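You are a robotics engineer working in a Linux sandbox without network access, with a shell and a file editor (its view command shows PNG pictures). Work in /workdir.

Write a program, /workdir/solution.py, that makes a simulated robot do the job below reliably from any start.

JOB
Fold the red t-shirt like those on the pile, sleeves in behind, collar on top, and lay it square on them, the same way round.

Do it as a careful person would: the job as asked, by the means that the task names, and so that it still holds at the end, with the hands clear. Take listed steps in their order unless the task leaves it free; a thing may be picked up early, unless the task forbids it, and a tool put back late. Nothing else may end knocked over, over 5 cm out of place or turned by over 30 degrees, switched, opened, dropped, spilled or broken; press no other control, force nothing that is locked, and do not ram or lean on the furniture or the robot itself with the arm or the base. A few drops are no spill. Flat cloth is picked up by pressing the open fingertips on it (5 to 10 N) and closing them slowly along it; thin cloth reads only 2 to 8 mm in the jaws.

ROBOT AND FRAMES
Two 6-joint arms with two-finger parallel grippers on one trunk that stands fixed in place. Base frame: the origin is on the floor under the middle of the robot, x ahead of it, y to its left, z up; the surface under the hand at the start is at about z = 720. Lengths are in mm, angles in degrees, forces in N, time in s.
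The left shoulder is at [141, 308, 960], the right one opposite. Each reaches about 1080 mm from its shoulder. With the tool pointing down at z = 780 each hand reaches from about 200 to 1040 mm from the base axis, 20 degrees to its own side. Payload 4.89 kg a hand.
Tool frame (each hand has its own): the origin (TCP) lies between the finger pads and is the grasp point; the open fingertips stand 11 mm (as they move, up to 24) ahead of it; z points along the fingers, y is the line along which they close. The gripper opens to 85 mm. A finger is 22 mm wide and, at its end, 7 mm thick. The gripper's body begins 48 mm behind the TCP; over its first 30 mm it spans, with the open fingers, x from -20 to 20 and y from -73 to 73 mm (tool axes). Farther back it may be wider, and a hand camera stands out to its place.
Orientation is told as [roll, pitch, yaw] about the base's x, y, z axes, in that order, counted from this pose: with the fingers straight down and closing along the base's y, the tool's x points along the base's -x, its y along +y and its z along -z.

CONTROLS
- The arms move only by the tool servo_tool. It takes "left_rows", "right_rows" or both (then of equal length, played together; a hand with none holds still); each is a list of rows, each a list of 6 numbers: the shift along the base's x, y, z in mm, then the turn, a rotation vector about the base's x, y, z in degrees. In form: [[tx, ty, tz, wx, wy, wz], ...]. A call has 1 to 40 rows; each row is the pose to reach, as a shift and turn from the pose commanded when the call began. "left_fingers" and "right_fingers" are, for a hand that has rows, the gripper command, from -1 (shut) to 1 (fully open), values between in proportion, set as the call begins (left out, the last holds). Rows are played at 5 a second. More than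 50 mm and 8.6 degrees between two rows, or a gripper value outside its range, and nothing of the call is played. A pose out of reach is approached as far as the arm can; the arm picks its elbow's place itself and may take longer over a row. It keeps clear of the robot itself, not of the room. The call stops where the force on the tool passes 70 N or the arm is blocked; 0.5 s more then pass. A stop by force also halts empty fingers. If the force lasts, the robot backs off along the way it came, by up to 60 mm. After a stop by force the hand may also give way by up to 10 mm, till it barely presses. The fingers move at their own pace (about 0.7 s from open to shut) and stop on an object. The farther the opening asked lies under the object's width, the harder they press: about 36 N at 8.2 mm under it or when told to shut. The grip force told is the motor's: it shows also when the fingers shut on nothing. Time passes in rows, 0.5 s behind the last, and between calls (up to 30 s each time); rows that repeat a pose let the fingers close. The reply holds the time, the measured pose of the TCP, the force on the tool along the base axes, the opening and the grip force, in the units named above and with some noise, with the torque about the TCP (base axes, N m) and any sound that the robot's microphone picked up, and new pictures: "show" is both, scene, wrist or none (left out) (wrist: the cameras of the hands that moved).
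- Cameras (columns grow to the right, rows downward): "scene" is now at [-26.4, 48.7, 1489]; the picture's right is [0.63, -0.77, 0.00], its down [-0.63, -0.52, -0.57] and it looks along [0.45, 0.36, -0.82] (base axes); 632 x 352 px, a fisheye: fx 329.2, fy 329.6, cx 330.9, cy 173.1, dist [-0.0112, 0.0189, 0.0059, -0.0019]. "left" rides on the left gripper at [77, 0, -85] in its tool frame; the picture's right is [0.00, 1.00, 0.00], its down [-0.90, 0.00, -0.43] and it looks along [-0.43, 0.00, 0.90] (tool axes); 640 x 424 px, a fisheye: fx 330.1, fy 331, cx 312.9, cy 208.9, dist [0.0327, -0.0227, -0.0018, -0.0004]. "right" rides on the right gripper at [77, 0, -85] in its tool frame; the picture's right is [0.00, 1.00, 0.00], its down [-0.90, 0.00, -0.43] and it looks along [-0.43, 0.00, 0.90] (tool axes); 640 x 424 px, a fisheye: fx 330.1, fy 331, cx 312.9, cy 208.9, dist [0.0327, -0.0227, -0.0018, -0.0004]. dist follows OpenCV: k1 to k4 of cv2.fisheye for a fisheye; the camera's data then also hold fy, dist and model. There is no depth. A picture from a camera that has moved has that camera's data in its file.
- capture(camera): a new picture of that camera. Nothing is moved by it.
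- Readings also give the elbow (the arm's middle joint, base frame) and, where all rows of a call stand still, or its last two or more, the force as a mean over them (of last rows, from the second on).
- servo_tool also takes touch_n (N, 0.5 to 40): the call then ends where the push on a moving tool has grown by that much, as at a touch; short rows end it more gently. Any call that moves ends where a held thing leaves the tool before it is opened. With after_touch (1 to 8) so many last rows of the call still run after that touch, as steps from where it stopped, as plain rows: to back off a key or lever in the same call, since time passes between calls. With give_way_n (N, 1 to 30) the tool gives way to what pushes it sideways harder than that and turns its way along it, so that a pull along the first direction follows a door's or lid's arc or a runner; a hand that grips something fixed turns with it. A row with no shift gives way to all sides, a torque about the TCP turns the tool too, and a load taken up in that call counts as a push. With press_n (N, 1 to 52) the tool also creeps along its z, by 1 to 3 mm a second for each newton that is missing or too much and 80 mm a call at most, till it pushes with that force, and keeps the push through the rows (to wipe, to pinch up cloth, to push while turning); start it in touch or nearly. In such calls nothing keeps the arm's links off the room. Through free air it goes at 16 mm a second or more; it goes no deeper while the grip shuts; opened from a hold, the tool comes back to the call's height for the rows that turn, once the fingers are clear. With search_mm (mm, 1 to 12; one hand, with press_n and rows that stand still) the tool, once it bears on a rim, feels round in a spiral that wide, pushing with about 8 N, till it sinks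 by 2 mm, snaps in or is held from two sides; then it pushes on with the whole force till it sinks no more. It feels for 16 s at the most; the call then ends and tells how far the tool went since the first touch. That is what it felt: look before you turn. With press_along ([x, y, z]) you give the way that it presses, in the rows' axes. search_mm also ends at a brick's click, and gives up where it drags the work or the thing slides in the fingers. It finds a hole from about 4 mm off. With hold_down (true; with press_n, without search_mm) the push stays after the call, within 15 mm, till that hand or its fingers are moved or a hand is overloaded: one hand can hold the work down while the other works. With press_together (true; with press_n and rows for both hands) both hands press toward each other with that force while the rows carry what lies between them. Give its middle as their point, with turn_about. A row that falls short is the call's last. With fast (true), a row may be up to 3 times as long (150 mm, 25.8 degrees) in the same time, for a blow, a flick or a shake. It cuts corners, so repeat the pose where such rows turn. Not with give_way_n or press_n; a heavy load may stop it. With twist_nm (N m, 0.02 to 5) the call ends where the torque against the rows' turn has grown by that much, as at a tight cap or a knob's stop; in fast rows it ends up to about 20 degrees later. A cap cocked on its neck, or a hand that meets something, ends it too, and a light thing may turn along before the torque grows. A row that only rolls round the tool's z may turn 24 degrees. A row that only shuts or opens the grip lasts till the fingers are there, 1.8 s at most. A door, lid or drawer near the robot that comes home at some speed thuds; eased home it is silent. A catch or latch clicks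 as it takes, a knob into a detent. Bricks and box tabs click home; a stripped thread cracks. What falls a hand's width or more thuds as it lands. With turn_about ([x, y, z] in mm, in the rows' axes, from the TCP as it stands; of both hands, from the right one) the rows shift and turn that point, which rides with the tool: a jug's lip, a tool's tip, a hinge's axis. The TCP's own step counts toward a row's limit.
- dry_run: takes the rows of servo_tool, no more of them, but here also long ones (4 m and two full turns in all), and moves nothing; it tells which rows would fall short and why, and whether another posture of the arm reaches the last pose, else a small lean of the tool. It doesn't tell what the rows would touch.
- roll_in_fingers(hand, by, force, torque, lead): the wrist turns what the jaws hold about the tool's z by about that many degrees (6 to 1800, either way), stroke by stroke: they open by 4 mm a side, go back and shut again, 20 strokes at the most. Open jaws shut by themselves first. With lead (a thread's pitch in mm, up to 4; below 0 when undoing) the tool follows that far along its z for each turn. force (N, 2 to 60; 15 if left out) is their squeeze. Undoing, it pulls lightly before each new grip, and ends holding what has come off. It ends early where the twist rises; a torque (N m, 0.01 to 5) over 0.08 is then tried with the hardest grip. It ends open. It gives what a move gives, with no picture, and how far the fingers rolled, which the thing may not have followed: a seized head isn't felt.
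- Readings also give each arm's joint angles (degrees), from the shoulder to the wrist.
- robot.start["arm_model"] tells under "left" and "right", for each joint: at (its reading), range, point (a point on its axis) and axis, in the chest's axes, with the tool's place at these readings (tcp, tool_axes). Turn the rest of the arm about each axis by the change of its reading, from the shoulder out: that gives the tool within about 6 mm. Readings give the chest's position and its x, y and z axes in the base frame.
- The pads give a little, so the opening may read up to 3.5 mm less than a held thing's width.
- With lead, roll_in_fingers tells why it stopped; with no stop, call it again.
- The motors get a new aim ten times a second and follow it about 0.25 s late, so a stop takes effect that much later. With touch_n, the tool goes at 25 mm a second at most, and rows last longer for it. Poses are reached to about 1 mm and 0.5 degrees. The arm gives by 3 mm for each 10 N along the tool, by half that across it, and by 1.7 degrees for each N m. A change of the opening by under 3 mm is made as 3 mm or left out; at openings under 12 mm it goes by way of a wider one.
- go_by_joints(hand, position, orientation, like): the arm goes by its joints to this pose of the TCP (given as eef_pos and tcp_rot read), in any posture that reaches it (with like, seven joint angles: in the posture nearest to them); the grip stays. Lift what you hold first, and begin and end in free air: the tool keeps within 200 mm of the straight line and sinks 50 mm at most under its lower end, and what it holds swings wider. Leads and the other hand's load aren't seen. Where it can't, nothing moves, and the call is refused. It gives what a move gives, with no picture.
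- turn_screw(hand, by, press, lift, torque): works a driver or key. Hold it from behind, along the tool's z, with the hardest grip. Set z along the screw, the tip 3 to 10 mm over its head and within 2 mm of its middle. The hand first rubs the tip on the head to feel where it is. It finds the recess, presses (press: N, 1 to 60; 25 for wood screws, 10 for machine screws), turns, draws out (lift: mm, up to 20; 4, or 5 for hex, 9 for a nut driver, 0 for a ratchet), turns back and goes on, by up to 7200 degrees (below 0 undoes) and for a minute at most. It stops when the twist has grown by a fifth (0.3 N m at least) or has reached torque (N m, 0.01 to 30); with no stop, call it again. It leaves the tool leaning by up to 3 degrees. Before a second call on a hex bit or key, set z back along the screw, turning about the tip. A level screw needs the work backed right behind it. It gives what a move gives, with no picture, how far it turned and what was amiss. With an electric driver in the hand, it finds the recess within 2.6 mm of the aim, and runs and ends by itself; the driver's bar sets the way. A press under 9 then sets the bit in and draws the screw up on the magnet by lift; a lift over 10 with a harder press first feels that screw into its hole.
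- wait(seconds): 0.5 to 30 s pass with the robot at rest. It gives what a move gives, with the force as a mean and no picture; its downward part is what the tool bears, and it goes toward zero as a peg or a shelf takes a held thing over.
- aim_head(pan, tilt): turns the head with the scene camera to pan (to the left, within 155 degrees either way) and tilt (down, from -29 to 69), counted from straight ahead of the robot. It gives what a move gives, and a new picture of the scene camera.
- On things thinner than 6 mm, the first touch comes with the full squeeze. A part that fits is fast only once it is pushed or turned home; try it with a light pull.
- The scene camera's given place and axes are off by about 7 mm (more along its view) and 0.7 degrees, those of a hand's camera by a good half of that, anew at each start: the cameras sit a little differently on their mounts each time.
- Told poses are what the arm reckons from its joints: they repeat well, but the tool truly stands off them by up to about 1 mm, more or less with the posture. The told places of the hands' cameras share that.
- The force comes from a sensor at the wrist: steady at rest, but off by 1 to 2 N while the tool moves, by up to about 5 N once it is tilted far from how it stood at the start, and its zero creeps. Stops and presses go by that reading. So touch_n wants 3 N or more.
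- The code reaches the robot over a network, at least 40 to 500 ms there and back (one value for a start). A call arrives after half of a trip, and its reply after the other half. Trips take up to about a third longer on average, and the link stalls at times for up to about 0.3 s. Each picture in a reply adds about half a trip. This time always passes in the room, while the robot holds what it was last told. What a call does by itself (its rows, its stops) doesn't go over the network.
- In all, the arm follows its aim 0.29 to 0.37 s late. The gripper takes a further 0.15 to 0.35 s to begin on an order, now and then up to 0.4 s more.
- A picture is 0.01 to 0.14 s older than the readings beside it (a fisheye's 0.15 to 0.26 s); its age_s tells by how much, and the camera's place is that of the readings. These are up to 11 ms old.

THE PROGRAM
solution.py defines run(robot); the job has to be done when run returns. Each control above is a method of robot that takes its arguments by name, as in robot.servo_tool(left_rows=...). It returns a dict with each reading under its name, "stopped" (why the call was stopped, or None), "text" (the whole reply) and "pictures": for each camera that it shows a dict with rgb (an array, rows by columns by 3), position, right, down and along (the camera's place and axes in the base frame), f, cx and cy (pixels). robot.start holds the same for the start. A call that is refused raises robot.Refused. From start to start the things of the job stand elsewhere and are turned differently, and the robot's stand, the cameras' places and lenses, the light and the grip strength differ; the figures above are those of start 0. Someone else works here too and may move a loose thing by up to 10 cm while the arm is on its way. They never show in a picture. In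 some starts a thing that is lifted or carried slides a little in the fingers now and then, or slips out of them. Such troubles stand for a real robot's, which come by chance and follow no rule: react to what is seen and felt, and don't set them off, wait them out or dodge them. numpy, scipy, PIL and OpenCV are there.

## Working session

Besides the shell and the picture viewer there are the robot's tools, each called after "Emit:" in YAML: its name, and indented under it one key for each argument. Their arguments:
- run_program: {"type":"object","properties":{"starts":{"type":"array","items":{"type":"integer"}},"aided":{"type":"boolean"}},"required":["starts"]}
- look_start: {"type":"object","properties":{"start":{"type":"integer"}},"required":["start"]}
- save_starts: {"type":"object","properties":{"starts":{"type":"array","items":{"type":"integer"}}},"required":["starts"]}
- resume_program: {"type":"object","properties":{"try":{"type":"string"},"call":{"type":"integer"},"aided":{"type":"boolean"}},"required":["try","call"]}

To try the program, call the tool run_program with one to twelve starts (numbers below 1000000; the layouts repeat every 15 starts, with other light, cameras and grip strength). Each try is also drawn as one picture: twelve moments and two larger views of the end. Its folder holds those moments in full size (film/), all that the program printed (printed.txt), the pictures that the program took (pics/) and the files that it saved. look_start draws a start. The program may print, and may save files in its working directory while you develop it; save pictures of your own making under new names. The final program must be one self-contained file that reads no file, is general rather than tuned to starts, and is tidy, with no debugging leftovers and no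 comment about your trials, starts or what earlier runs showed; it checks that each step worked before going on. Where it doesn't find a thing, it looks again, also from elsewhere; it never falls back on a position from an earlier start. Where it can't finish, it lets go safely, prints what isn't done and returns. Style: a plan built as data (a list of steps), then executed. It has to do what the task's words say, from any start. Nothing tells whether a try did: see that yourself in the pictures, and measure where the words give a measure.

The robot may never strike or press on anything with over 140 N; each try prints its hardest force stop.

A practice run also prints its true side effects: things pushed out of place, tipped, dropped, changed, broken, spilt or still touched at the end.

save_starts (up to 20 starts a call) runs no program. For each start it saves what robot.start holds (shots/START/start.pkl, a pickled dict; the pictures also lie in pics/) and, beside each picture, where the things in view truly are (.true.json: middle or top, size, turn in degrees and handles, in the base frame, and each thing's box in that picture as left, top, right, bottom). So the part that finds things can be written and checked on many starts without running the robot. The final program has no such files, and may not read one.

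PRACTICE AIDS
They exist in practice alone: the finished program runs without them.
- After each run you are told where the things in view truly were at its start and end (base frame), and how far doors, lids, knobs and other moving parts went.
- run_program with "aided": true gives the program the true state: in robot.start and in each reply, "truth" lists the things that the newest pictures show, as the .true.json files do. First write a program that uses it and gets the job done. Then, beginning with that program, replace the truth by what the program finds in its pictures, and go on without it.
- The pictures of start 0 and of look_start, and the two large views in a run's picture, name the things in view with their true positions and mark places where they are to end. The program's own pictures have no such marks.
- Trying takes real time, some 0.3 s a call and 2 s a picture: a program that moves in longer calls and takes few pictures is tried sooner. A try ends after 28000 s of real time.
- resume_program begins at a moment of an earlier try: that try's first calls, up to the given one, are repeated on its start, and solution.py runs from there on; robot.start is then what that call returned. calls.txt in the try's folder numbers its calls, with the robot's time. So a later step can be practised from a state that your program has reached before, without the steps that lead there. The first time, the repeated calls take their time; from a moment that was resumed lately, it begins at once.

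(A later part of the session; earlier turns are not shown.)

View /workdir/view/a.png

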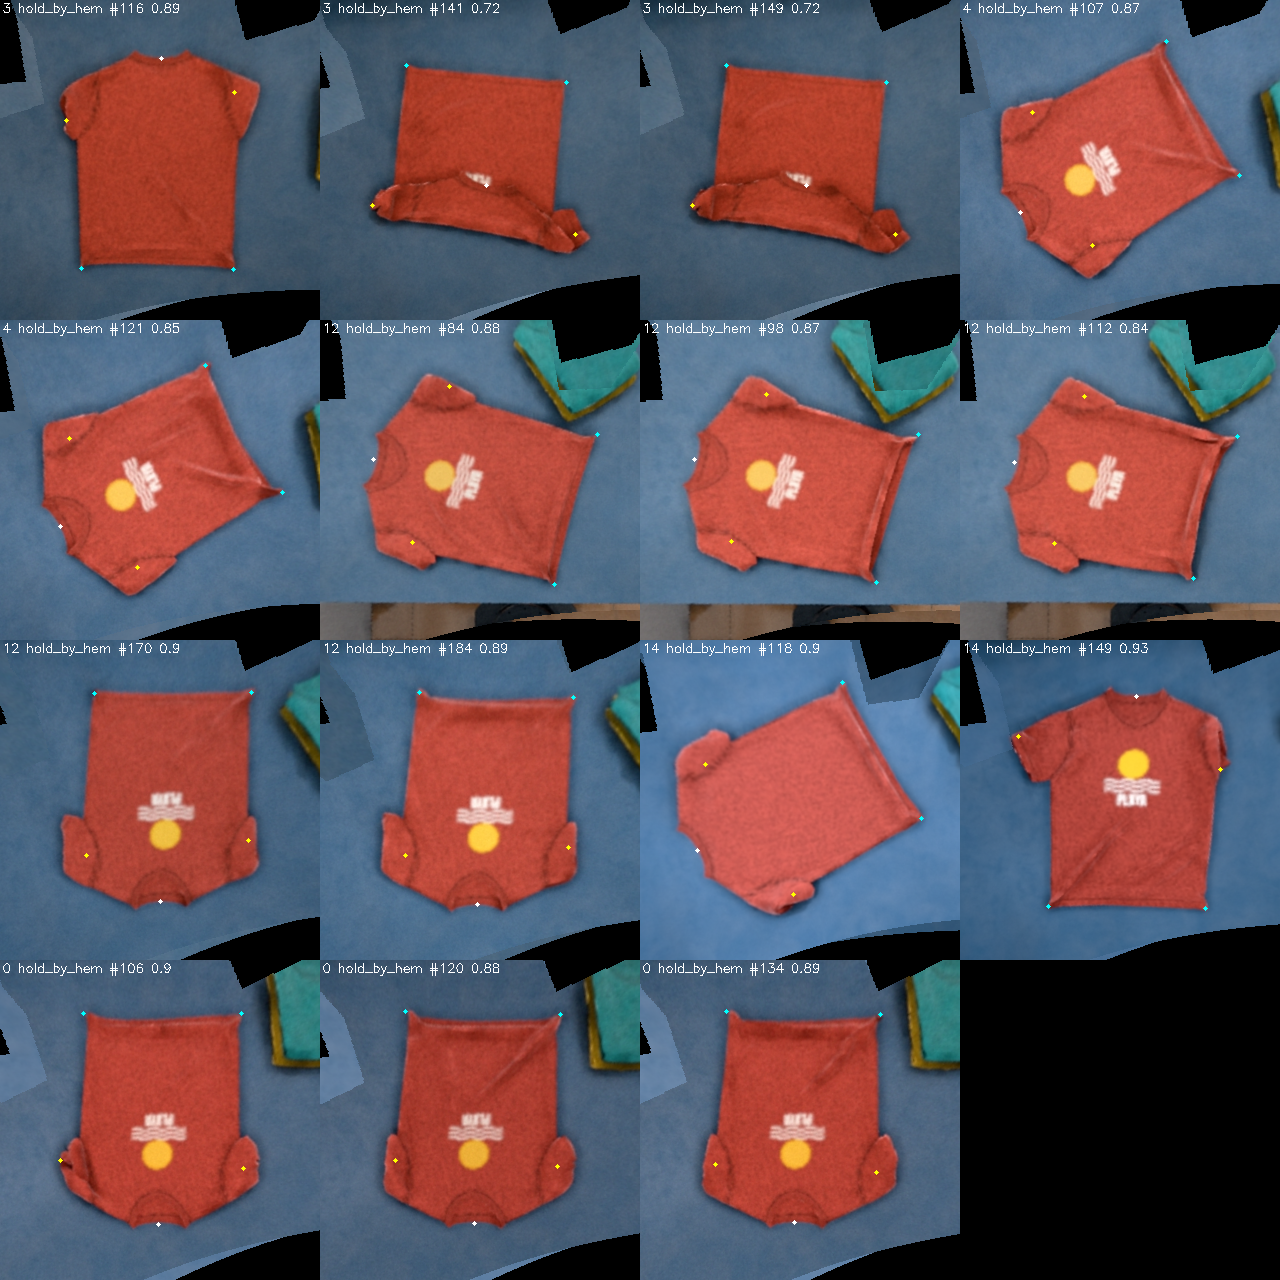

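```bash
cd /workdir && wc -l src/* && cat src/10_head* src/20_arm* src/30_motion*
```

```text
  117 src/10_head.py
  135 src/20_arm.py
  107 src/30_motion.py
  123 src/40_vision.py
  195 src/45_shapes.py
  195 src/50_eyes.py
  246 src/60_handling.py
  292 src/70_job.py
 1410 total
"""Fold a crumpled red t-shirt and lay it square on the pile of folded ones.

Lengths are in mm and angles in degrees, in the robot's base frame. A hand's pose is
[x, y, z, yaw, lean x, lean y]: the lean is how far, and which way, the fingers point off the vertical.
"""
import collections
import itertools

import cv2
import numpy as np
from scipy import ndimage, optimize
from scipy.spatial import cKDTree
from scipy.spatial.transform import Rotation

HANDS = ("left", "right")
TABLE = 720.0            # about the height of the work surface
WALL_TOP = 1100.0        # whatever stands round the mat is taken to be this high
PLATE_FRONT = 170.0      # the plate that carries the arms ends here ...
PLATE_SIDE = 580.0       # ... and here,
PLATE_TOP = 800.0        # and is this high
LOOK_Z = 1220.0          # the hands look down from this height
HOVER_Z = 850.0          # and travel no lower than this
OPEN = 85.0


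class Trouble(Exception):
    """A step did not work out."""


class Missed(Trouble):
    """The shirt was not picked up, so the step can be begun again."""


class NoRoom(Trouble):
    """The hands can't make this move."""


def other(hand):
    return HANDS[hand == "left"]


# ---------------------------------------------------------------- geometry

def norm(v):
    return np.linalg.norm(v, axis=-1)


def unit(v):
    v = np.asarray(v, float)
    return v / (norm(v)[..., None] + 1e-9)


def heading(angle):
    a = np.radians(angle)
    return np.stack([np.cos(a), np.sin(a)], -1)


def bearing(v):
    v = np.asarray(v)
    return np.degrees(np.arctan2(v[..., 1], v[..., 0]))


def left_of(v):
    v = np.asarray(v)
    return np.stack([-v[..., 1], v[..., 0]], -1)


def dot(a, b):
    return (np.asarray(a) * b).sum(-1)


def wrap(angle, period=360.0):
    return (angle + period / 2) % period - period / 2


def pose(xy, z, yaw, lean=(0.0, 0.0)):
    """A pose, or an array of them if any argument is an array."""
    xy, lean = np.asarray(xy, float), np.asarray(lean, float)
    return np.stack(np.broadcast_arrays(xy[..., 0], xy[..., 1], z, yaw, lean[..., 0], lean[..., 1]), -1)


def raised(p, z):
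    return pose(p[..., :2], z, p[..., 3], p[..., 4:])


def tool_axes(p):
    """The tool's x, y and z at a pose, as the columns of a matrix."""
    q = np.reshape(p, (-1, 6))
    lean = Rotation.from_rotvec(np.c_[q[:, 5], -q[:, 4], np.zeros(len(q))], degrees=True)
    turn = lean * Rotation.from_euler("z", q[:, 3:4], degrees=True)
    return (turn.as_matrix() * [-1, 1, -1]).reshape(np.shape(p)[:-1] + (3, 3))


def tips_of(p):
    """Where the shut fingertips are at a pose."""
    return p[..., :3] + fingertip_reach(0.0) * tool_axes(p)[..., 2]


def with_tips_at(xy, z, yaw, lean=(0.0, 0.0)):
    p = pose(xy, z, yaw, lean)
    p[..., :3] += p[..., :3] - tips_of(p)
    return p


def pose_from_reading(position, angles, yaw_near):
    turn = Rotation.from_euler("xyz", angles, degrees=True)
    down = turn.apply([0, 0, -1])
    lean = unit(down[:2]) * np.degrees(np.arccos(np.clip(-down[2], -1, 1)))
    upright = Rotation.from_rotvec([lean[1], -lean[0], 0], degrees=True).inv() * turn
    yaw = bearing(upright.apply([1, 0, 0]))
    return pose(position[:2], position[2], yaw_near + wrap(yaw - yaw_near), lean)


def fingertip_reach(opening):
    """How far the fingertips stand ahead of the TCP."""
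    return 24.0 - 13.0 * (opening / OPEN) ** 2


# ---------------------------------------------------------------- arms

class Arm:
    """Where an arm's parts are for a given hand pose, in the elbow-up posture."""

    HAND_BALLS = np.array([[0, 0, 0, 22], [0, 38, -55, 32], [0, -38, -55, 32], [0, 0, -110, 45],
                           [77, 0, -95, 35], [0, 0, -175, 42], [0, 0, -252, 47]], float)
    RADII = np.r_[HAND_BALLS[:, 3], 50, 48, 45, 45, 50, 70, 80, 80, 82, 85]

    def __init__(self, model, chest):
        at = np.array(model["point"], float)
        self.base = at[0] + chest
        self.side = np.sign(at[0, 1])
        axis = np.array(model["axis"][1], float)
        self.offset = abs((at[5] - at[0]) @ axis)
        in_plane = at - np.outer(at @ axis, axis)
        self.upper, self.fore = norm(in_plane[3] - in_plane[1]), norm(in_plane[4] - in_plane[3])
        self.wrist = norm(at[6] - at[5]) / np.sqrt(2)
        self.tool = self.wrist + norm(np.array(model["tcp"]) - at[6])

    def azimuth(self, xy):
        """The direction of the arm's plane with the wrist over this place."""
        v = np.asarray(xy) - self.base[:2]
        return bearing(v) + self.side * np.degrees(np.arcsin(self.offset / np.maximum(norm(v), self.offset)))

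    def balls(self, p):
        """The middles of balls that cover hand and arm, and the room left before the arm's limits."""
        axes = tool_axes(p)
        hand = p[..., None, :3] + self.HAND_BALLS[:, :3] @ np.swapaxes(axes, -1, -2)
        along = axes[..., 2]
        knuckle = p[..., :3] - self.tool * along
        azimuth = self.azimuth(knuckle[..., :2])
        flat = np.zeros(azimuth.shape + (1,))
        out = np.concatenate([heading(azimuth), flat], -1)
        across = np.concatenate([heading(azimuth + 90), flat], -1)
        link = unit(np.cross(along, across))
        inner = knuckle - self.wrist * link
        outer = inner + self.side * self.offset * across
        u, h = dot(outer - self.base, out), outer[..., 2] - self.base[2]
        span = np.hypot(u, h)
        rise = np.arctan2(h, u) + np.arccos(np.clip((self.upper ** 2 + span ** 2 - self.fore ** 2)
                                                    / (2 * self.upper * span + 1e-9), -1, 1))
        elbow = self.base + self.upper * (out * np.cos(rise)[..., None] + np.sin(rise)[..., None] * [0, 0, 1])
        beside = -self.side * self.offset * across
        arm = np.stack([inner, outer] + [outer + (elbow - outer) * s for s in (0.25, 0.5, 0.75, 1.0)]
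                       + [self.base + beside + (elbow - self.base) * s for s in (1.0, 0.67, 0.33, 0.0)], -2)
        roll = np.degrees(np.arctan2(dot(np.cross(link, axes[..., 0]), along), -dot(link, axes[..., 0])))
        rough = p[..., 3] - azimuth
        roll = rough + wrap(roll - rough)
        room = np.minimum.reduce([self.upper + self.fore - 15 - span, span - 150, u - 90, 3 * (168 - abs(roll)),
                                  3 * (68 - np.degrees(np.arcsin(np.minimum(abs(dot(along, across)), 1))))])
        return np.concatenate([hand, arm], -2), room

    def leaning_to_reach(self, p):
        """The pose with the hand leaning about its fingertips as far as it takes to bring it within reach."""
        p = np.array(p, float)
        outward, tips = unit(p[..., :2] - self.base[:2]), tips_of(p)
        for _ in range(18):
            _, room = self.balls(p)
            short = (room < 12) & (norm(p[..., :2] - self.base[:2]) > 450) & (norm(p[..., 4:]) < 60)
            if not short.any():
                break
            p[..., 4:] += 4 * outward * short[..., None]
            p[..., :3] += tips - tips_of(p)
        return p


class Room:
    """The mat, what stands round it and the pile on it: how much room they leave for hands and cloth."""

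    def __init__(self, arms):
        self.arms = arms
        self.normals, self.limits = np.zeros((0, 2)), np.zeros(0)
        self.middle = np.array([600.0, 0.0])
        self.mat = self.pile = None
        self.pile_top = TABLE

    def set_mat(self, mat):
        self.mat, self.middle, corners = mat, mat.origin, mat.corners()
        self.normals = unit((corners + np.roll(corners, 1, 0)) / 2 - self.middle)
        self.limits = dot(self.normals, corners)

    def for_cloth(self, xy):
        """The distance from a place to the nearest thing that cloth should not lie on."""
        room = np.minimum((self.limits - xy @ self.normals.T).min(-1), xy[..., 0] - PLATE_FRONT)
        return room if self.pile is None else np.minimum(room, self.pile.distance(xy) - 25)

    def floor(self, xy):
        """The highest thing that open fingers may meet at this place."""
        return self.pile_top if self.pile is not None and self.pile.distance(xy) < 65 else TABLE

    def rest_pose(self, hand, aside=0.0):
        arm = self.arms[hand]
        azimuth = bearing(self.middle - arm.base[:2]) + 45 * arm.side + aside
        return pose(arm.base[:2] + 430 * heading(azimuth), LOOK_Z, azimuth)

    def _round_arm(self, balls):
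        walls = self.limits > 0
        above = balls[..., 2] - WALL_TOP
        inside = (self.limits[walls] - balls[..., :2] @ self.normals[walls].T).min(-1, initial=1e3)
        plate = np.maximum.reduce([balls[..., 0] - PLATE_FRONT, abs(balls[..., 1]) - PLATE_SIDE,
                                   balls[..., 2] - PLATE_TOP])
        room = (np.minimum(np.maximum(inside, above), plate) - Arm.RADII)[..., :10].min(-1)
        table = (balls[..., 1:, 2] - Arm.RADII[1:]).min(-1) - TABLE
        return np.minimum(room, 4 * table)

    def for_hands(self, poses):
        """The least room that the hands' poses leave, to the arms' limits, the walls and each other. A hand with none rests."""
        (left, left_reach), (right, right_reach) = (self.arms[hand].balls(poses.get(hand, self.rest_pose(hand))) for hand in HANDS)
        gaps = norm(left[..., :, None, :] - right[..., None, :, :]) - Arm.RADII[:, None] - Arm.RADII
        return np.min(np.broadcast_arrays(left_reach, right_reach, self._round_arm(left), self._round_arm(right),
                                          gaps.min((-1, -2)) - 10), 0)

    def for_two(self, places, z, period=180):
        """The room for two hands over two places, turned along the line between them, for both ways to share them."""
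        rooms = []
        for hands in (HANDS, HANDS[::-1]):
            poses = {}
            for hand, xy, facing in zip(hands, places, places[::-1]):
                azimuth = self.arms[hand].azimuth(xy)
                poses[hand] = pose(xy, z, azimuth + wrap(bearing(facing - xy) - azimuth, period))
                if z > HOVER_Z:
                    poses[hand] = self.arms[hand].leaning_to_reach(poses[hand])
            rooms.append(self.for_hands(poses))
        return np.array(rooms)

    def places(self, step=40.0, turn=15.0):
        """Places on the free part of the mat, each with every direction."""
        ticks = np.arange(-640.0, 641.0, step)
        xy = self.middle + np.stack(np.meshgrid(ticks, ticks), -1).reshape(-1, 2)
        xy = xy[self.for_cloth(xy) > 100]
        angles = np.arange(-180.0, 180.0, turn)
        return np.repeat(xy, len(angles), 0), np.tile(angles, len(xy))


# ---------------------------------------------------------------- motion

class Hands:
    """Moves the two hands through poses and keeps their latest readings."""

    def __init__(self, robot):
        self.robot, self.reading = robot, robot.start
        chest = np.array(robot.start["chest position"], float)
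        self.arms = {hand: Arm(robot.start["arm_model"][hand], chest) for hand in HANDS}
        self.room = Room(self.arms)
        self.at = {hand: self.measured(hand) for hand in HANDS}

    def measured(self, hand):
        joints = self.reading[hand + "_joint angles"]
        return pose_from_reading(self.reading[hand + "_eef_pos"], self.reading[hand + "_tcp_rot"],
                                 self.arms[hand].side * (joints[6] - joints[0]))

    def opening(self, hand):
        return self.reading[hand + "_gripper_width"]

    def rows(self, paths, speed, spin=42.0):
        """Poses at five a second along the paths, which have equally many waypoints."""
        ways = {hand: np.vstack([self.at[hand], path]) for hand, path in paths.items()}
        legs = np.stack([np.diff(way, axis=0) for way in ways.values()])
        turns = np.hypot(legs[..., 3], norm(legs[..., 4:]))
        times = np.maximum(norm(legs[..., :3]) / speed, turns / spin).max(0) * 5
        times = np.r_[0, np.cumsum(np.where(times < 0.01, 1.0, times))]
        ticks = np.linspace(0, times[-1], int(np.ceil(times[-1] - 1e-6)) + 1)[1:]
        return {hand: np.stack([np.interp(ticks, times, part) for part in way.T], -1) for hand, way in ways.items()}

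    def steps_to(self, hand, poses):
        """Poses as the shifts and turns that lead to them from where the hand is."""
        origin = self.at[hand]
        turn = Rotation.from_matrix(tool_axes(poses) @ tool_axes(origin).T).as_rotvec(degrees=True)
        return np.c_[poses[:, :3] - origin[:3], turn].round(3).tolist()

    def can_follow(self, paths):
        reply = self.robot.dry_run(**{hand + "_rows": self.steps_to(hand, path) for hand, path in paths.items()})
        return "would fall short" not in reply["text"]

    def move(self, paths, speed=240.0, spin=42.0, grips=None, **options):
        """Move along waypoints. Tells whether the move went to its end."""
        return self.play(self.rows(paths, speed, spin), grips, **options)

    def play(self, rows, grips=None, **options):
        count, first = len(next(iter(rows.values()))), 0
        while first < count:
            turned = np.max([abs(way[first:first + 40, 3] - self.at[hand][3]) for hand, way in rows.items()], 0)
            last = first + int(np.sum(np.maximum.accumulate(turned) < 160))
            call = dict(options)
            for hand, way in rows.items():
                call[hand + "_rows"] = self.steps_to(hand, way[first:last])
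            for hand, opening in (grips or {}).items():
                call[hand + "_fingers"] = 2 * opening / OPEN - 1
            self.reading, grips = self.robot.servo_tool(**call), None
            astray = False
            for hand, way in rows.items():
                off = self.measured(hand) - way[last - 1]
                lost = norm(off[:3]) > 15 or norm(off[3:]) > 5
                pressed = "press_n" in options
                self.at[hand] = self.measured(hand) if lost or pressed or self.reading["stopped"] else way[last - 1]
                astray |= lost and not pressed
            if astray or self.reading["stopped"]:
                return False
            first = last
        return True

    def grip(self, grips, **options):
        self.move({hand: [self.at[hand]] for hand in grips}, grips=grips, **options)

    def swing(self, hand, start, goal, floor):
        """Waypoints from one pose to another: up to the floor, round the arm's base and down."""
        arm = self.arms[hand]
        ends = [raised(p, max(p[2], floor)) for p in (start, goal)]
        share = np.linspace(0, 1, 7)
        way = ends[0] + np.outer(share, ends[1] - ends[0])
        radial = np.array([p[:2] - arm.base[:2] for p in ends])
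        way[:, :2] = arm.base[:2] + (np.interp(share, (0, 1), norm(radial))[:, None]
                                     * heading(np.interp(share, (0, 1), bearing(radial))))
        way[1:-1] = arm.leaning_to_reach(way[1:-1])
        return np.vstack([way, goal])

    def travel(self, goals, grips=None):
        """Bring empty hands to poses, by the first of several routes that keeps them clear. A hand with none rests."""
        rest = {hand: self.room.rest_pose(hand) for hand in HANDS}
        goals = {**rest, **goals}
        routes = [[goals], *([{hand: goals[hand]} for hand in order] for order in (HANDS, HANDS[::-1])),
                  *([{b: rest[b]}, {a: goals[a]}, {b: goals[b]}] for a, b in (HANDS, HANDS[::-1])), [rest, goals]]
        best = None
        for route, floor in itertools.product(routes, (HOVER_Z, 1000.0)):
            at, legs, room = dict(self.at), [], np.inf
            for stage in route:
                legs.append({hand: self.swing(hand, at[hand], goal, floor) for hand, goal in stage.items()})
                room = min(room, self.room.for_hands({**at, **legs[-1]})[:-1].min())
                at.update(stage)
            if best is None or room > best[0] + 3:
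                best = room, legs
            if room > 5:
                break
        if best[0] < min(self.room.for_hands(self.at), 0) - 25:
            raise NoRoom("the hands have no clear way there")
        for leg in best[1]:
            opening = {hand: width for hand, width in (grips or {}).items() if hand in leg}
            if not self.move(leg, speed=400, spin=80, grips=opening, fast=True):
                raise Trouble("an arm did not get where it was sent")
```

```bash
cd /workdir && cat src/40_vision* src/45_shapes* src/50_eyes*
```

```text
# ---------------------------------------------------------------- pictures

def box_corners(x, y, z):
    return np.array(list(itertools.product(x, y, z)), float)


class Picture:
    """A fisheye picture and the camera that took it."""

    GRIPPER = [box_corners((-14, 14), (s * 37, s * 58), (-30, 16)) for s in (1, -1)] \
        + [box_corners((-20, 20), (s * 28, s * 76), (-60, -20)) for s in (1, -1)] \
        + [box_corners((-22, 22), (-80, 80), (-80, -52))]

    def __init__(self, data, hand_pose=None):
        self.rgb = np.asarray(data["rgb"])
        self.origin = np.array(data["position"], float)
        self.axes = np.array([data["right"], data["down"], data["along"]], float)
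        self.focal = np.array([data["f"], data.get("fy", data["f"])])
        self.centre = np.array([data["cx"], data["cy"]])
        self.dist = np.r_[np.array(data.get("dist", np.zeros(4)))[::-1], 1.0]
        self.clear = np.zeros(self.rgb.shape[:2], np.uint8)
        cv2.circle(self.clear, tuple(self.centre.astype(int)), int(self.focal[0]), 1, -1)
        self.clear[[0, -1]] = self.clear[:, [0, -1]] = 0
        if hand_pose is not None:
            for box in self.GRIPPER:
                shadow = self.project(hand_pose[:3] + box @ tool_axes(hand_pose).T)
                cv2.fillConvexPoly(self.clear, cv2.convexHull(shadow.astype(np.int32)), 0)

    def _bent(self, angle):
        return angle * np.polyval(self.dist, angle ** 2)

    def project(self, points):
        v = (points - self.origin) @ self.axes.T
        radius = norm(v[..., :2]) + 1e-9
        angle = np.minimum(np.arctan2(radius, v[..., 2]), 1.45)
        return self.centre + self.focal * v[..., :2] * (self._bent(angle) / radius)[..., None]

    def rays(self, pixels):
        q = (pixels - self.centre) / self.focal
        angle = bent = norm(q)
        for _ in range(6):
            angle = angle + bent - self._bent(angle)
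        return np.concatenate([unit(q) * np.sin(angle)[..., None], np.cos(angle)[..., None]], -1) @ self.axes

    def on_plane(self, pixels, z):
        rays = self.rays(pixels)
        return self.origin[:2] + rays[..., :2] * ((z - self.origin[2]) / rays[..., 2:])


class TopView:
    """Pictures laid out on a level plane, rows along x and columns along y; earlier pictures lie on top."""

    def __init__(self, pictures, middle, half, z, cell):
        self.cell, self.z, self.origin = cell, z, np.asarray(middle, float) - half
        ticks = np.arange(0, 2 * half, cell)
        points = np.stack(np.meshgrid(ticks + self.origin[0], ticks + self.origin[1], [z], indexing="ij"), -1)[:, :, 0]
        self.rgb = np.zeros(points.shape, np.uint8)
        self.seen = np.zeros(points.shape[:2], bool)
        for picture in pictures:
            pixels = picture.project(points).astype(np.float32)
            fresh = (cv2.remap(picture.clear, pixels, None, cv2.INTER_NEAREST) > 0) & ~self.seen
            self.rgb[fresh] = cv2.remap(picture.rgb, pixels, None, cv2.INTER_LINEAR)[fresh]
            self.seen |= fresh
        self.colours, self.grid = Colours(self.rgb), points[..., :2]

    def place(self, cells):
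        return self.origin + self.cell * np.asarray(cells, float)

    def cells(self, places):
        return (np.asarray(places) - self.origin) / self.cell

    def points(self, mask):
        return self.place(np.argwhere(mask))

    def sample(self, values, places):
        cells = np.moveaxis(self.cells(places), -1, 0)
        return ndimage.map_coordinates(values, cells, output=float, order=1, mode="nearest")

    def cut_off(self, mask):
        """The places where a patch runs out of sight."""
        return self.points(mask & ndimage.binary_dilation(~self.seen, iterations=3, border_value=1))

    def outline(self, mask):
        contours, _ = cv2.findContours(mask.astype(np.uint8), cv2.RETR_EXTERNAL, cv2.CHAIN_APPROX_NONE)
        ring = self.place(max(contours, key=len)[:, 0, ::-1])
        ring = ndimage.gaussian_filter1d(ring, 1.5, axis=0, mode="wrap")
        if dot(left_of(ring), np.roll(ring, -1, 0)).sum() < 0:
            ring = ring[::-1]
        return Outline(resampled(np.vstack([ring, ring[:1]]), Outline.STEP)[:-1])


def resampled(line, step):
    length = np.r_[0, np.cumsum(norm(np.diff(line, axis=0)))]
    ticks = np.linspace(0, length[-1], max(int(round(length[-1] / step)), 1) + 1)
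    return np.stack([np.interp(ticks, length, part) for part in line.T], -1)


class Colours:
    """Sorts the cells of a view by colour, relative to how the mat looks in it."""

    def __init__(self, rgb):
        smooth = cv2.GaussianBlur(rgb.astype(np.float32) / 255, (0, 0), 0.8)
        self.hue, self.saturation, self.value = hue, saturation, value = np.moveaxis(
            cv2.cvtColor(smooth, cv2.COLOR_RGB2HSV), -1, 0)
        self.red = (abs(wrap(hue + 3)) < 19) & (saturation > 0.28) & (value > 0.08)
        blue = (abs(hue - 214) < 19) & (saturation > 0.2) & (value > 0.08)
        mat_hue, mat_saturation = (np.median(hue[blue]), np.percentile(saturation[blue], 70)) if blue.any() else (210, 0.5)
        self.mat = (abs(hue - mat_hue) < 12) & (saturation > 0.68 * mat_saturation) & (value > 0.08)
        self.dyed = (abs(wrap(hue - mat_hue)) > 13) & (saturation > 0.3) & (value > 0.15) & ~self.red


def largest_patch(mask, cleaning=1):
    labels, count = ndimage.label(ndimage.binary_opening(mask, iterations=cleaning))
    if count == 0:
        return labels > 0
    return labels == 1 + np.argmax(np.bincount(labels.ravel())[1:])


def hull_of(mask):
    hull = np.zeros(mask.shape, np.uint8)
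    cv2.fillConvexPoly(hull, cv2.convexHull(cv2.findNonZero(mask.astype(np.uint8))), 1)
    return hull > 0


# ---------------------------------------------------------------- shapes

class Frame:
    """A place on the table with a direction: `along` runs that way and `across` to its left."""

    def __init__(self, origin, forward):
        self.origin, self.forward = np.asarray(origin, float), np.asarray(forward, float)

    def local(self, xy):
        return np.stack([dot(xy - self.origin, self.forward), dot(xy - self.origin, left_of(self.forward))], -1)

    def at(self, along, across=0.0):
        along, across = np.asarray(along)[..., None], np.asarray(across)[..., None]
        return self.origin + along * self.forward + across * left_of(self.forward)


class Rectangle(Frame):
    def __init__(self, middle, forward, length, width):
        super().__init__(middle, forward)
        self.size = np.array([length, width])

    def distance(self, xy):
        outside = abs(self.local(xy)) - self.size / 2
        return norm(np.maximum(outside, 0)) + np.minimum(outside.max(-1), 0)

    def corners(self):
        return self.at(*(self.size / 2 * [[1, 1], [-1, 1], [-1, -1], [1, -1]]).T)

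    def facing(self, direction):
        """The same rectangle, with the side that lies most nearly that way as its front."""
        turns = int(np.round(wrap(bearing(direction) - bearing(self.forward)) / 90))
        return Rectangle(self.origin, heading(bearing(self.forward) + 90 * turns), *np.roll(self.size, turns))

    @staticmethod
    def fitted(ring):
        """The rectangle that most of an outline runs along."""
        middle, size, angle = cv2.minAreaRect(ring.astype(np.float32))
        fit = np.r_[middle, angle, size]
        for slack in (12.0, 3.0):
            fit = optimize.least_squares(lambda q: Rectangle(q[:2], heading(q[2]), *q[3:]).distance(ring), fit,
                                         loss="cauchy", f_scale=slack).x
        return Rectangle(fit[:2], heading(fit[2]), *fit[3:])

    def reaching(self, ring):
        """The same rectangle with its front moved to the foremost point of an outline."""
        back, front = -self.size[0] / 2, self.local(ring)[:, 0].max()
        return Rectangle(self.at((back + front) / 2), self.forward, front - back, self.size[1])


def folded_shape(ring):
    """The rectangle round a folded shirt, whose front is the side with the hollow of the neck."""
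    box = Rectangle.fitted(ring)
    sides = [box.facing(heading(bearing(box.forward) + turn)) for turn in (0, 90, 180, 270)]

    def hollow(side):
        along, across = side.local(ring).T
        near, share = along > side.size[0] / 4, abs(across) / side.size[1]
        return along[near & (share > 0.2) & (share < 0.36)].max(initial=0) - along[near & (share < 0.08)].max(initial=0)

    return max(sides, key=hollow).reaching(ring)


class Outline:
    """A closed, counter-clockwise line of points STEP apart."""

    STEP = 4.0

    def __init__(self, ring):
        self.ring, self.tree = ring, cKDTree(ring)
        self.outward = -left_of(unit(np.roll(ring, -2, 0) - np.roll(ring, 2, 0)))
        self.before = bearing(np.roll(ring, 2, 0) - np.roll(ring, 10, 0))
        self.after = bearing(np.roll(ring, -10, 0) - np.roll(ring, -2, 0))
        self.turn = wrap(bearing(np.roll(ring, -7, 0) - ring) - bearing(ring - np.roll(ring, 7, 0)))
        self.corners = np.flatnonzero((self.turn > 35) & (self.turn == ndimage.maximum_filter1d(self.turn, 11, mode="wrap")))

    def nearest(self, xy):
        return self.ring[self.tree.query(xy)[1]]

    def nearest_corner(self, xy):
        return min(self.ring[self.corners], key=lambda corner: norm(corner - xy))

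    def farthest(self, direction):
        return self.ring[np.argmax(self.ring @ direction)]

    def straight_from(self, index):
        """How far the outline runs straight on from one of its points, on the side where that is farther."""
        lengths = []
        for way in (1, -1):
            run = self.ring[(index + way * np.arange(3, 55)) % len(self.ring)]
            off_chord = abs((run - run[0]) @ left_of(unit(run - run[0])).T)
            lengths.append(self.STEP * np.argmax(np.r_[np.triu(off_chord).max(0) > 12, True]))
        return max(lengths)

    def edge(self, frame, outward, within):
        """The straight line along the part that faces one way and lies within bounds in a frame.

        Gives it as a frame that faces outward, and how far that part stands out from it.
        """
        local = frame.local(self.ring)
        part = self.ring[(self.outward @ outward > 0.3) & (local > within[0]).all(1) & (local < within[1]).all(1)]
        if len(part) < 10:
            raise Trouble("an edge of the shirt is not where it should be")
        *way, x, y = cv2.fitLine(part.astype(np.float32), cv2.DIST_HUBER, 2.0, 0.01, 0.01).ravel()
        line = Frame((x, y), left_of(way) * np.sign(left_of(way) @ outward))
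        return line, line.local(part)[:, 0].max()


class Pattern:
    """The outline of the shirt lying flat, in a frame that runs from the middle of the hem to the collar."""

    HEM, ARMPIT, CUFF, TIP, HORN, NAPE = np.array([(0, 160), (262, 160), (238, 203), (320, 250), (428, 54), (412, 0)], float)

    def __init__(self):
        seam = (self.TIP + self.HORN) / 2
        half = [("hem", (0, 0), self.HEM), ("side", self.HEM, self.ARMPIT - (40, 0)),
                ("cuff", self.CUFF, self.TIP), ("sleeve", self.TIP, seam), ("shoulder", seam, self.HORN),
                ("neck", self.HORN, self.NAPE)]
        points, outward, parts = [], [], []
        for (name, start, end), side in itertools.product(half, (1, -1)):
            line = resampled(np.array([start, end], float), 9.0)
            points.append((line[1:] + line[:-1]) / 2 * (1, side))
            outward += [left_of(unit(line[-1] - line[0])) * (1, side)] * len(points[-1])
            parts += [(name, side)] * len(points[-1])
        self.points, self.outward, self.parts = np.vstack(points), np.array(outward), parts

    def chosen(self, names, sides=(1, -1)):
        return np.array([name in names and side in sides for name, side in self.parts])

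    def _agreement(self, outline, origins, angles, use):
        frames = Frame(origins[:, None], heading(angles)[:, None])
        points = frames.at(*self.points[use].T)
        outward = frames.at(*self.outward[use].T) - frames.origin
        distance, index = outline.tree.query(points)
        facing = np.clip((dot(outward, outline.outward[index]) - 0.6) / 0.25, 0, 1)
        return points, outward, dot(outline.ring[index] - points, outward), distance, facing

    def agreement(self, outline, frame, use, slack=8.0):
        """Which share of these parts of the pattern runs along the outline."""
        *_, distance, facing = self._agreement(outline, frame.origin[None], bearing(frame.forward)[None], use)
        return float(np.mean(facing * np.exp(-(distance / slack) ** 4)))

    def _settled(self, outline, origins, angles, use):
        for slack in (25, 25, 20, 15, 12, 9, 7, 7):
            points, outward, off, distance, facing = self._agreement(outline, origins, angles, use)
            weight = facing * np.exp(-(distance / slack) ** 2)
            centres = points.mean(1)
            effect = np.dstack([outward, dot(left_of(points - centres[:, None]), outward) / 200])
            normal = np.einsum("hn,hni,hnj->hij", weight, effect, effect) + 0.3 * np.eye(3)
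            step = np.linalg.solve(normal, np.einsum("hn,hni,hn->hi", weight, effect, off)[..., None])[..., 0]
            origins = origins + step[:, :2] + left_of(origins - centres) * step[:, 2:] / 200
            angles = angles + np.degrees(step[:, 2] / 200)
        return origins, angles

    def refit(self, outline, frame, use):
        """The frame near this one in which these parts of the pattern lie on the outline."""
        origins, angles = self._settled(outline, frame.origin[None], bearing(frame.forward)[None], use)
        return Frame(origins[0], heading(angles[0]))

    def match(self, outline, anchors, use, stray):
        """Lay parts of the pattern on the outline, trying each anchor on each corner. Gives the best frame and score."""
        origins, angles = [], []
        for (anchor, before, after), corner in itertools.product(anchors, outline.corners):
            for angle in (outline.before[corner] - bearing(anchor - before), outline.after[corner] - bearing(after - anchor)):
                origins.append(outline.ring[corner] - Frame((0, 0), heading(angle)).at(*anchor))
                angles.append(angle)
        if not angles:
            return Frame(outline.ring[0], (1, 0)), 0.0
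        origins, angles = self._settled(outline, np.array(origins), np.array(angles), use)
        *_, distance, facing = self._agreement(outline, origins, angles, use)
        scores = np.mean(facing * np.exp(-(distance / 8.0) ** 4), 1)
        along, across = np.moveaxis(Frame(origins[:, None], heading(angles)[:, None]).local(outline.ring), -1, 0)
        scores -= np.mean(stray(along, across), 1)
        best = np.argmax(scores)
        return Frame(origins[best], heading(angles[best])), float(scores[best])

    @staticmethod
    def _anchor(corner, toward_hem, toward_neck, side):
        corner, before, after = (np.array(p) * (1, side) for p in (corner, toward_neck, toward_hem))
        return (corner, before, after) if side > 0 else (corner, after, before)

    def find_hem(self, outline):
        anchors = [self._anchor(self.HEM, (0, 0), self.ARMPIT, side) for side in (1, -1)]
        return self.match(outline, anchors, self.chosen(("hem", "side")),
                          lambda along, across: 2 * ((along < -20) | (along < 170) & (abs(across) > self.HEM[1] + 25)))

    def find_sleeve(self, outline):
        """The frame, score and side of the sleeve that best shows with its shoulder and the neck."""
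        found = []
        for side in (1, -1):
            use = self.chosen(("cuff", "sleeve", "shoulder"), (side,)) | self.chosen(("neck",))
            anchors = [self._anchor(self.TIP, self.CUFF, self.HORN, side), self._anchor(self.CUFF, self.ARMPIT, self.TIP, side)]
            found.append(self.match(outline, anchors, use, lambda along, across: along > self.HORN[0] + 30) + (side,))
        return max(found, key=lambda match: match[1])


# ---------------------------------------------------------------- looking

class Shirt:
    """The red shirt as a view from above shows it."""

    def __init__(self, view):
        colours, self.view = view.colours, view
        red = largest_patch(colours.red)
        if red.sum() * view.cell ** 2 < 8000:
            raise Trouble("the red shirt is not in sight")
        pale = (colours.saturation < 0.24) | (abs(colours.hue - 45) < 20)
        printed = pale & hull_of(red) & (colours.value > 0.9 * np.median(colours.value[red]))
        printed = ndimage.binary_opening(printed, iterations=2)
        self.mask = ndimage.binary_fill_holes(largest_patch(red | ndimage.binary_dilation(printed)))
        self.points, self.outline = view.points(self.mask), view.outline(self.mask)
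        self.area = len(self.points) * view.cell ** 2
        self.print_area = (printed & self.mask).sum() * view.cell ** 2
        self.middle = (self.points.min(0) + self.points.max(0)) / 2

    def depth(self, places):
        """How far inside the outline these places lie; below zero outside it."""
        inside, outside = (ndimage.distance_transform_edt(mask) for mask in (self.mask, ~self.mask))
        return self.view.sample(inside - outside, places) * self.view.cell

    def inside(self, tip, by=18.0):
        """A place just inside a tip of the outline, and the way that the tip points."""
        out = unit(tip - self.points[norm(self.points - tip) < 45].mean(0))
        return tip - by * out, out

    def bulk(self, tip):
        """Which share of the ground round a tip is covered: little where a thin corner sticks out."""
        return np.sum(norm(self.points - tip) < 55) * self.view.cell ** 2 / (np.pi * 55 ** 2)

    def tips(self):
        """The corners of the outline. First come thin ones with a straight flank, as a sleeve or the hem has."""
        outline = self.outline
        return outline.ring[sorted(outline.corners, key=lambda i: self.bulk(outline.ring[i]) - 0.0015 * outline.straight_from(i))]


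class Eyes:
    """Takes pictures with the hands' cameras and finds things in them."""

    def __init__(self, hands):
        self.hands, self.room = hands, hands.room
        start = hands.reading["pictures"]
        self.mount = {hand: (start[hand]["position"] - hands.at[hand][:3]) @ tool_axes(hands.at[hand])
                      for hand in HANDS}
        self.first_pictures = [Picture(start[name], hands.at.get(name)) for name in (*HANDS, "scene")]
        self.error = {hand: np.zeros(2) for hand in HANDS}
        self.asides = itertools.cycle((0.0, -20.0, 20.0))

    def picture(self, hand):
        at = self.hands.at[hand]
        picture = Picture(self.hands.robot.capture(camera=hand)["pictures"][hand], at)
        picture.origin[:2] -= self.error[hand] @ [heading(at[3]), heading(at[3] + 90)]
        return picture

    def pose_with_camera_at(self, hand, xy, z, yaw, lean=(0.0, 0.0)):
        p = pose(xy, z, yaw, lean)
        p[:2] -= (tool_axes(p) @ self.mount[hand])[:2]
        return p

    def within_reach(self, hand, xy, reach=560.0):
        base = self.hands.arms[hand].base[:2]
        return base + unit(xy - base) * np.clip(norm(xy - base), 300, reach)

    def look_pose(self, hand, target, forward, aside=0.0, z=LOOK_Z):
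        """A pose that has the target in the middle of the part of the picture that the fingers leave free."""
        height = z + 85 - TABLE
        camera = self.within_reach(hand, target - 0.2 * height * forward + aside * left_of(forward),
                                   560 + 0.8 * (LOOK_Z - z))
        slant = unit(target - camera) * np.degrees(np.arctan2(norm(target - camera), height))
        p = self.pose_with_camera_at(hand, camera, z, bearing(forward), slant - 17 * forward)
        return self.hands.arms[hand].leaning_to_reach(p)

    def look(self, target):
        """A picture of a place from either hand; the one from more nearly above comes first."""
        forward = unit(target)
        options = [{hand: self.look_pose(hand, target, forward, apart * self.hands.arms[hand].side) for hand in HANDS}
                   for apart in (120, 160, 210, 280, 360)]
        goals = max(options, key=lambda option: min(self.room.for_hands(option), 5))
        self.hands.travel(goals, grips=dict.fromkeys(HANDS, OPEN))
        return sorted(map(self.picture, HANDS), key=lambda picture: norm(picture.origin[:2] - target))

    def look_closely(self, target):
        """One picture from nearer by, with the other hand out of the way."""
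        hand = min(HANDS, key=lambda hand: norm(self.hands.arms[hand].base[:2] - target))
        forward = unit(target - self.hands.arms[hand].base[:2])
        self.hands.travel({hand: self.look_pose(hand, target, forward, z=1130.0)}, grips=dict.fromkeys(HANDS, OPEN))
        return self.picture(hand)

    def look_round(self):
        """Pictures of the whole work surface, from elsewhere than the last time."""
        pictures, aside = [], next(self.asides)
        for back, turn in ((0, 0), (35, 0), (0, -45)):
            goals = {hand: self.room.rest_pose(hand, aside) for hand in HANDS}
            for hand, goal in goals.items():
                goal[2:] += [-2 * back, turn * self.hands.arms[hand].side, *(-back * heading(goal[3]))]
            self.hands.travel(goals, grips=dict.fromkeys(HANDS, OPEN))
            pictures += map(self.picture, HANDS)
        return pictures

    def spot_shirt(self, pictures):
        """Roughly where the shirt is: the largest red patch on or against the mat. With none, where to search."""
        view = TopView(pictures, self.room.middle, 900, TABLE, 4.0)
        near_mat = ndimage.distance_transform_edt(~largest_patch(view.colours.mat, 2)) * view.cell < 150
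        points = view.points(largest_patch(view.colours.red & near_mat))
        return points.mean(0) if len(points) * view.cell ** 2 > 3000 else self.room.middle

    def shirt(self, near, z=TABLE + 4):
        """The whole shirt from above. Looks again if it isn't where expected or is cut off."""
        for _ in range(4):
            pictures = self.look(near)
            try:
                shirt = Shirt(TopView(pictures, near, 480, z, 2.0))
            except Trouble:
                near = self.spot_shirt(pictures + self.look_round())
                continue
            if norm(shirt.middle - near) > 90:
                near = shirt.middle
                continue
            cut = shirt.view.cut_off(shirt.mask)
            if len(cut):
                shirt = Shirt(TopView(pictures + self.look((cut.mean(0) + near) / 2), shirt.middle, 480, z, 2.0))
            return shirt
        raise Trouble("the red shirt is not in sight")

    def has_moved(self, shirt, hand):
        """Whether the shirt under a hand no longer lies as it was seen."""
        view = TopView([self.picture(hand)], self.hands.at[hand][:2], 130, shirt.view.z, 3.0)
        depth = shirt.depth(view.grid)
        changed = view.colours.mat & (depth > 20) | view.colours.red & (depth < -50) & (self.room.mat.distance(view.grid) < 0)
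        return changed.sum() * view.cell ** 2 > 1500

    def mat(self, pictures):
        """The rectangle that most pictures show as mat."""
        votes = 0
        for picture in pictures:
            view = TopView([picture], self.room.middle, 1000, TABLE, 4.0)
            counts = view.seen & (norm(view.grid - picture.origin[:2]) < 850) & (view.grid[..., 0] > PLATE_FRONT - 20)
            votes = votes + counts * np.where(view.colours.mat, 1.0, -0.7)
        patch = largest_patch(votes > 0, 4)
        if patch.sum() * view.cell ** 2 < 3e5:
            raise Trouble("the mat is not in sight")
        return Rectangle.fitted(view.outline(patch).ring)

    def top_of_pile(self, pictures, near, half, z, cell):
        """The view, and the patch of it that the uppermost folded shirt fills."""
        view = TopView(pictures, near, half, z, cell)
        dyed = view.colours.dyed & (self.room.mat.distance(view.grid) < 15)
        patch = largest_patch(dyed, int(16 / cell))
        if patch.sum() * cell ** 2 < 8000:
            raise Trouble("the pile is not in sight")
        alike = abs(wrap(view.colours.hue - np.median(view.colours.hue[patch]))) < 30
        return view, ndimage.binary_fill_holes(largest_patch(dyed & alike, 2))

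    def spot_pile(self, pictures):
        view, patch = self.top_of_pile(pictures, self.room.middle, 800, TABLE + 35, 4.0)
        return view.points(patch).mean(0)

    def pile(self, near):
        """The uppermost folded shirt, with its collar to the front and with its rounded edges, which lie in shade."""
        for _ in range(4):
            picture = self.look_closely(near)
            try:
                view, patch = self.top_of_pile([picture], near, 320, self.room.pile_top - 6, 1.5)
            except Trouble:
                near = self.spot_pile(self.look_round())
                continue
            ring = view.outline(patch).ring
            if not len(view.cut_off(patch)) and norm(ring.mean(0) - near) < 60:
                shape = folded_shape(ring)
                return Rectangle(shape.origin, shape.forward, *(shape.size + 12))
            near = ring.mean(0)
        raise Trouble("the pile is not wholly in sight")

    def calibrate(self, hand, landmark):
        """Find by how much a camera misplaces things: turned about itself, it has to see the shirt stay put."""
        camera = self.within_reach(hand, landmark - 170 * unit(landmark - self.hands.arms[hand].base[:2]), 580)
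        yaws = bearing(landmark - camera) + np.array([-45.0, 45.0])
        views = []
        for yaw in yaws:
            self.hands.travel({hand: self.pose_with_camera_at(hand, camera, LOOK_Z, yaw)})
            views.append(TopView([self.picture(hand)], landmark, 300, TABLE, 1.5))
        first, second = (view.colours.red.astype(np.float32) for view in views)
        inner = np.s_[16:-16, 16:-16]
        both = ndimage.binary_erosion(views[0].seen & views[1].seen, np.ones((33, 33))).astype(np.float32)
        misfit = cv2.matchTemplate(first, second[inner], cv2.TM_SQDIFF, mask=both[inner])
        if misfit.min() < 0.05 * (second * both).sum() - 100:
            shift = 1.5 * (np.array(np.unravel_index(misfit.argmin(), misfit.shape)) - 16)
            turns = [np.array([heading(yaw), heading(yaw + 90)]).T for yaw in yaws]
            self.error[hand] += np.linalg.solve(turns[0] - turns[1], shift)
```

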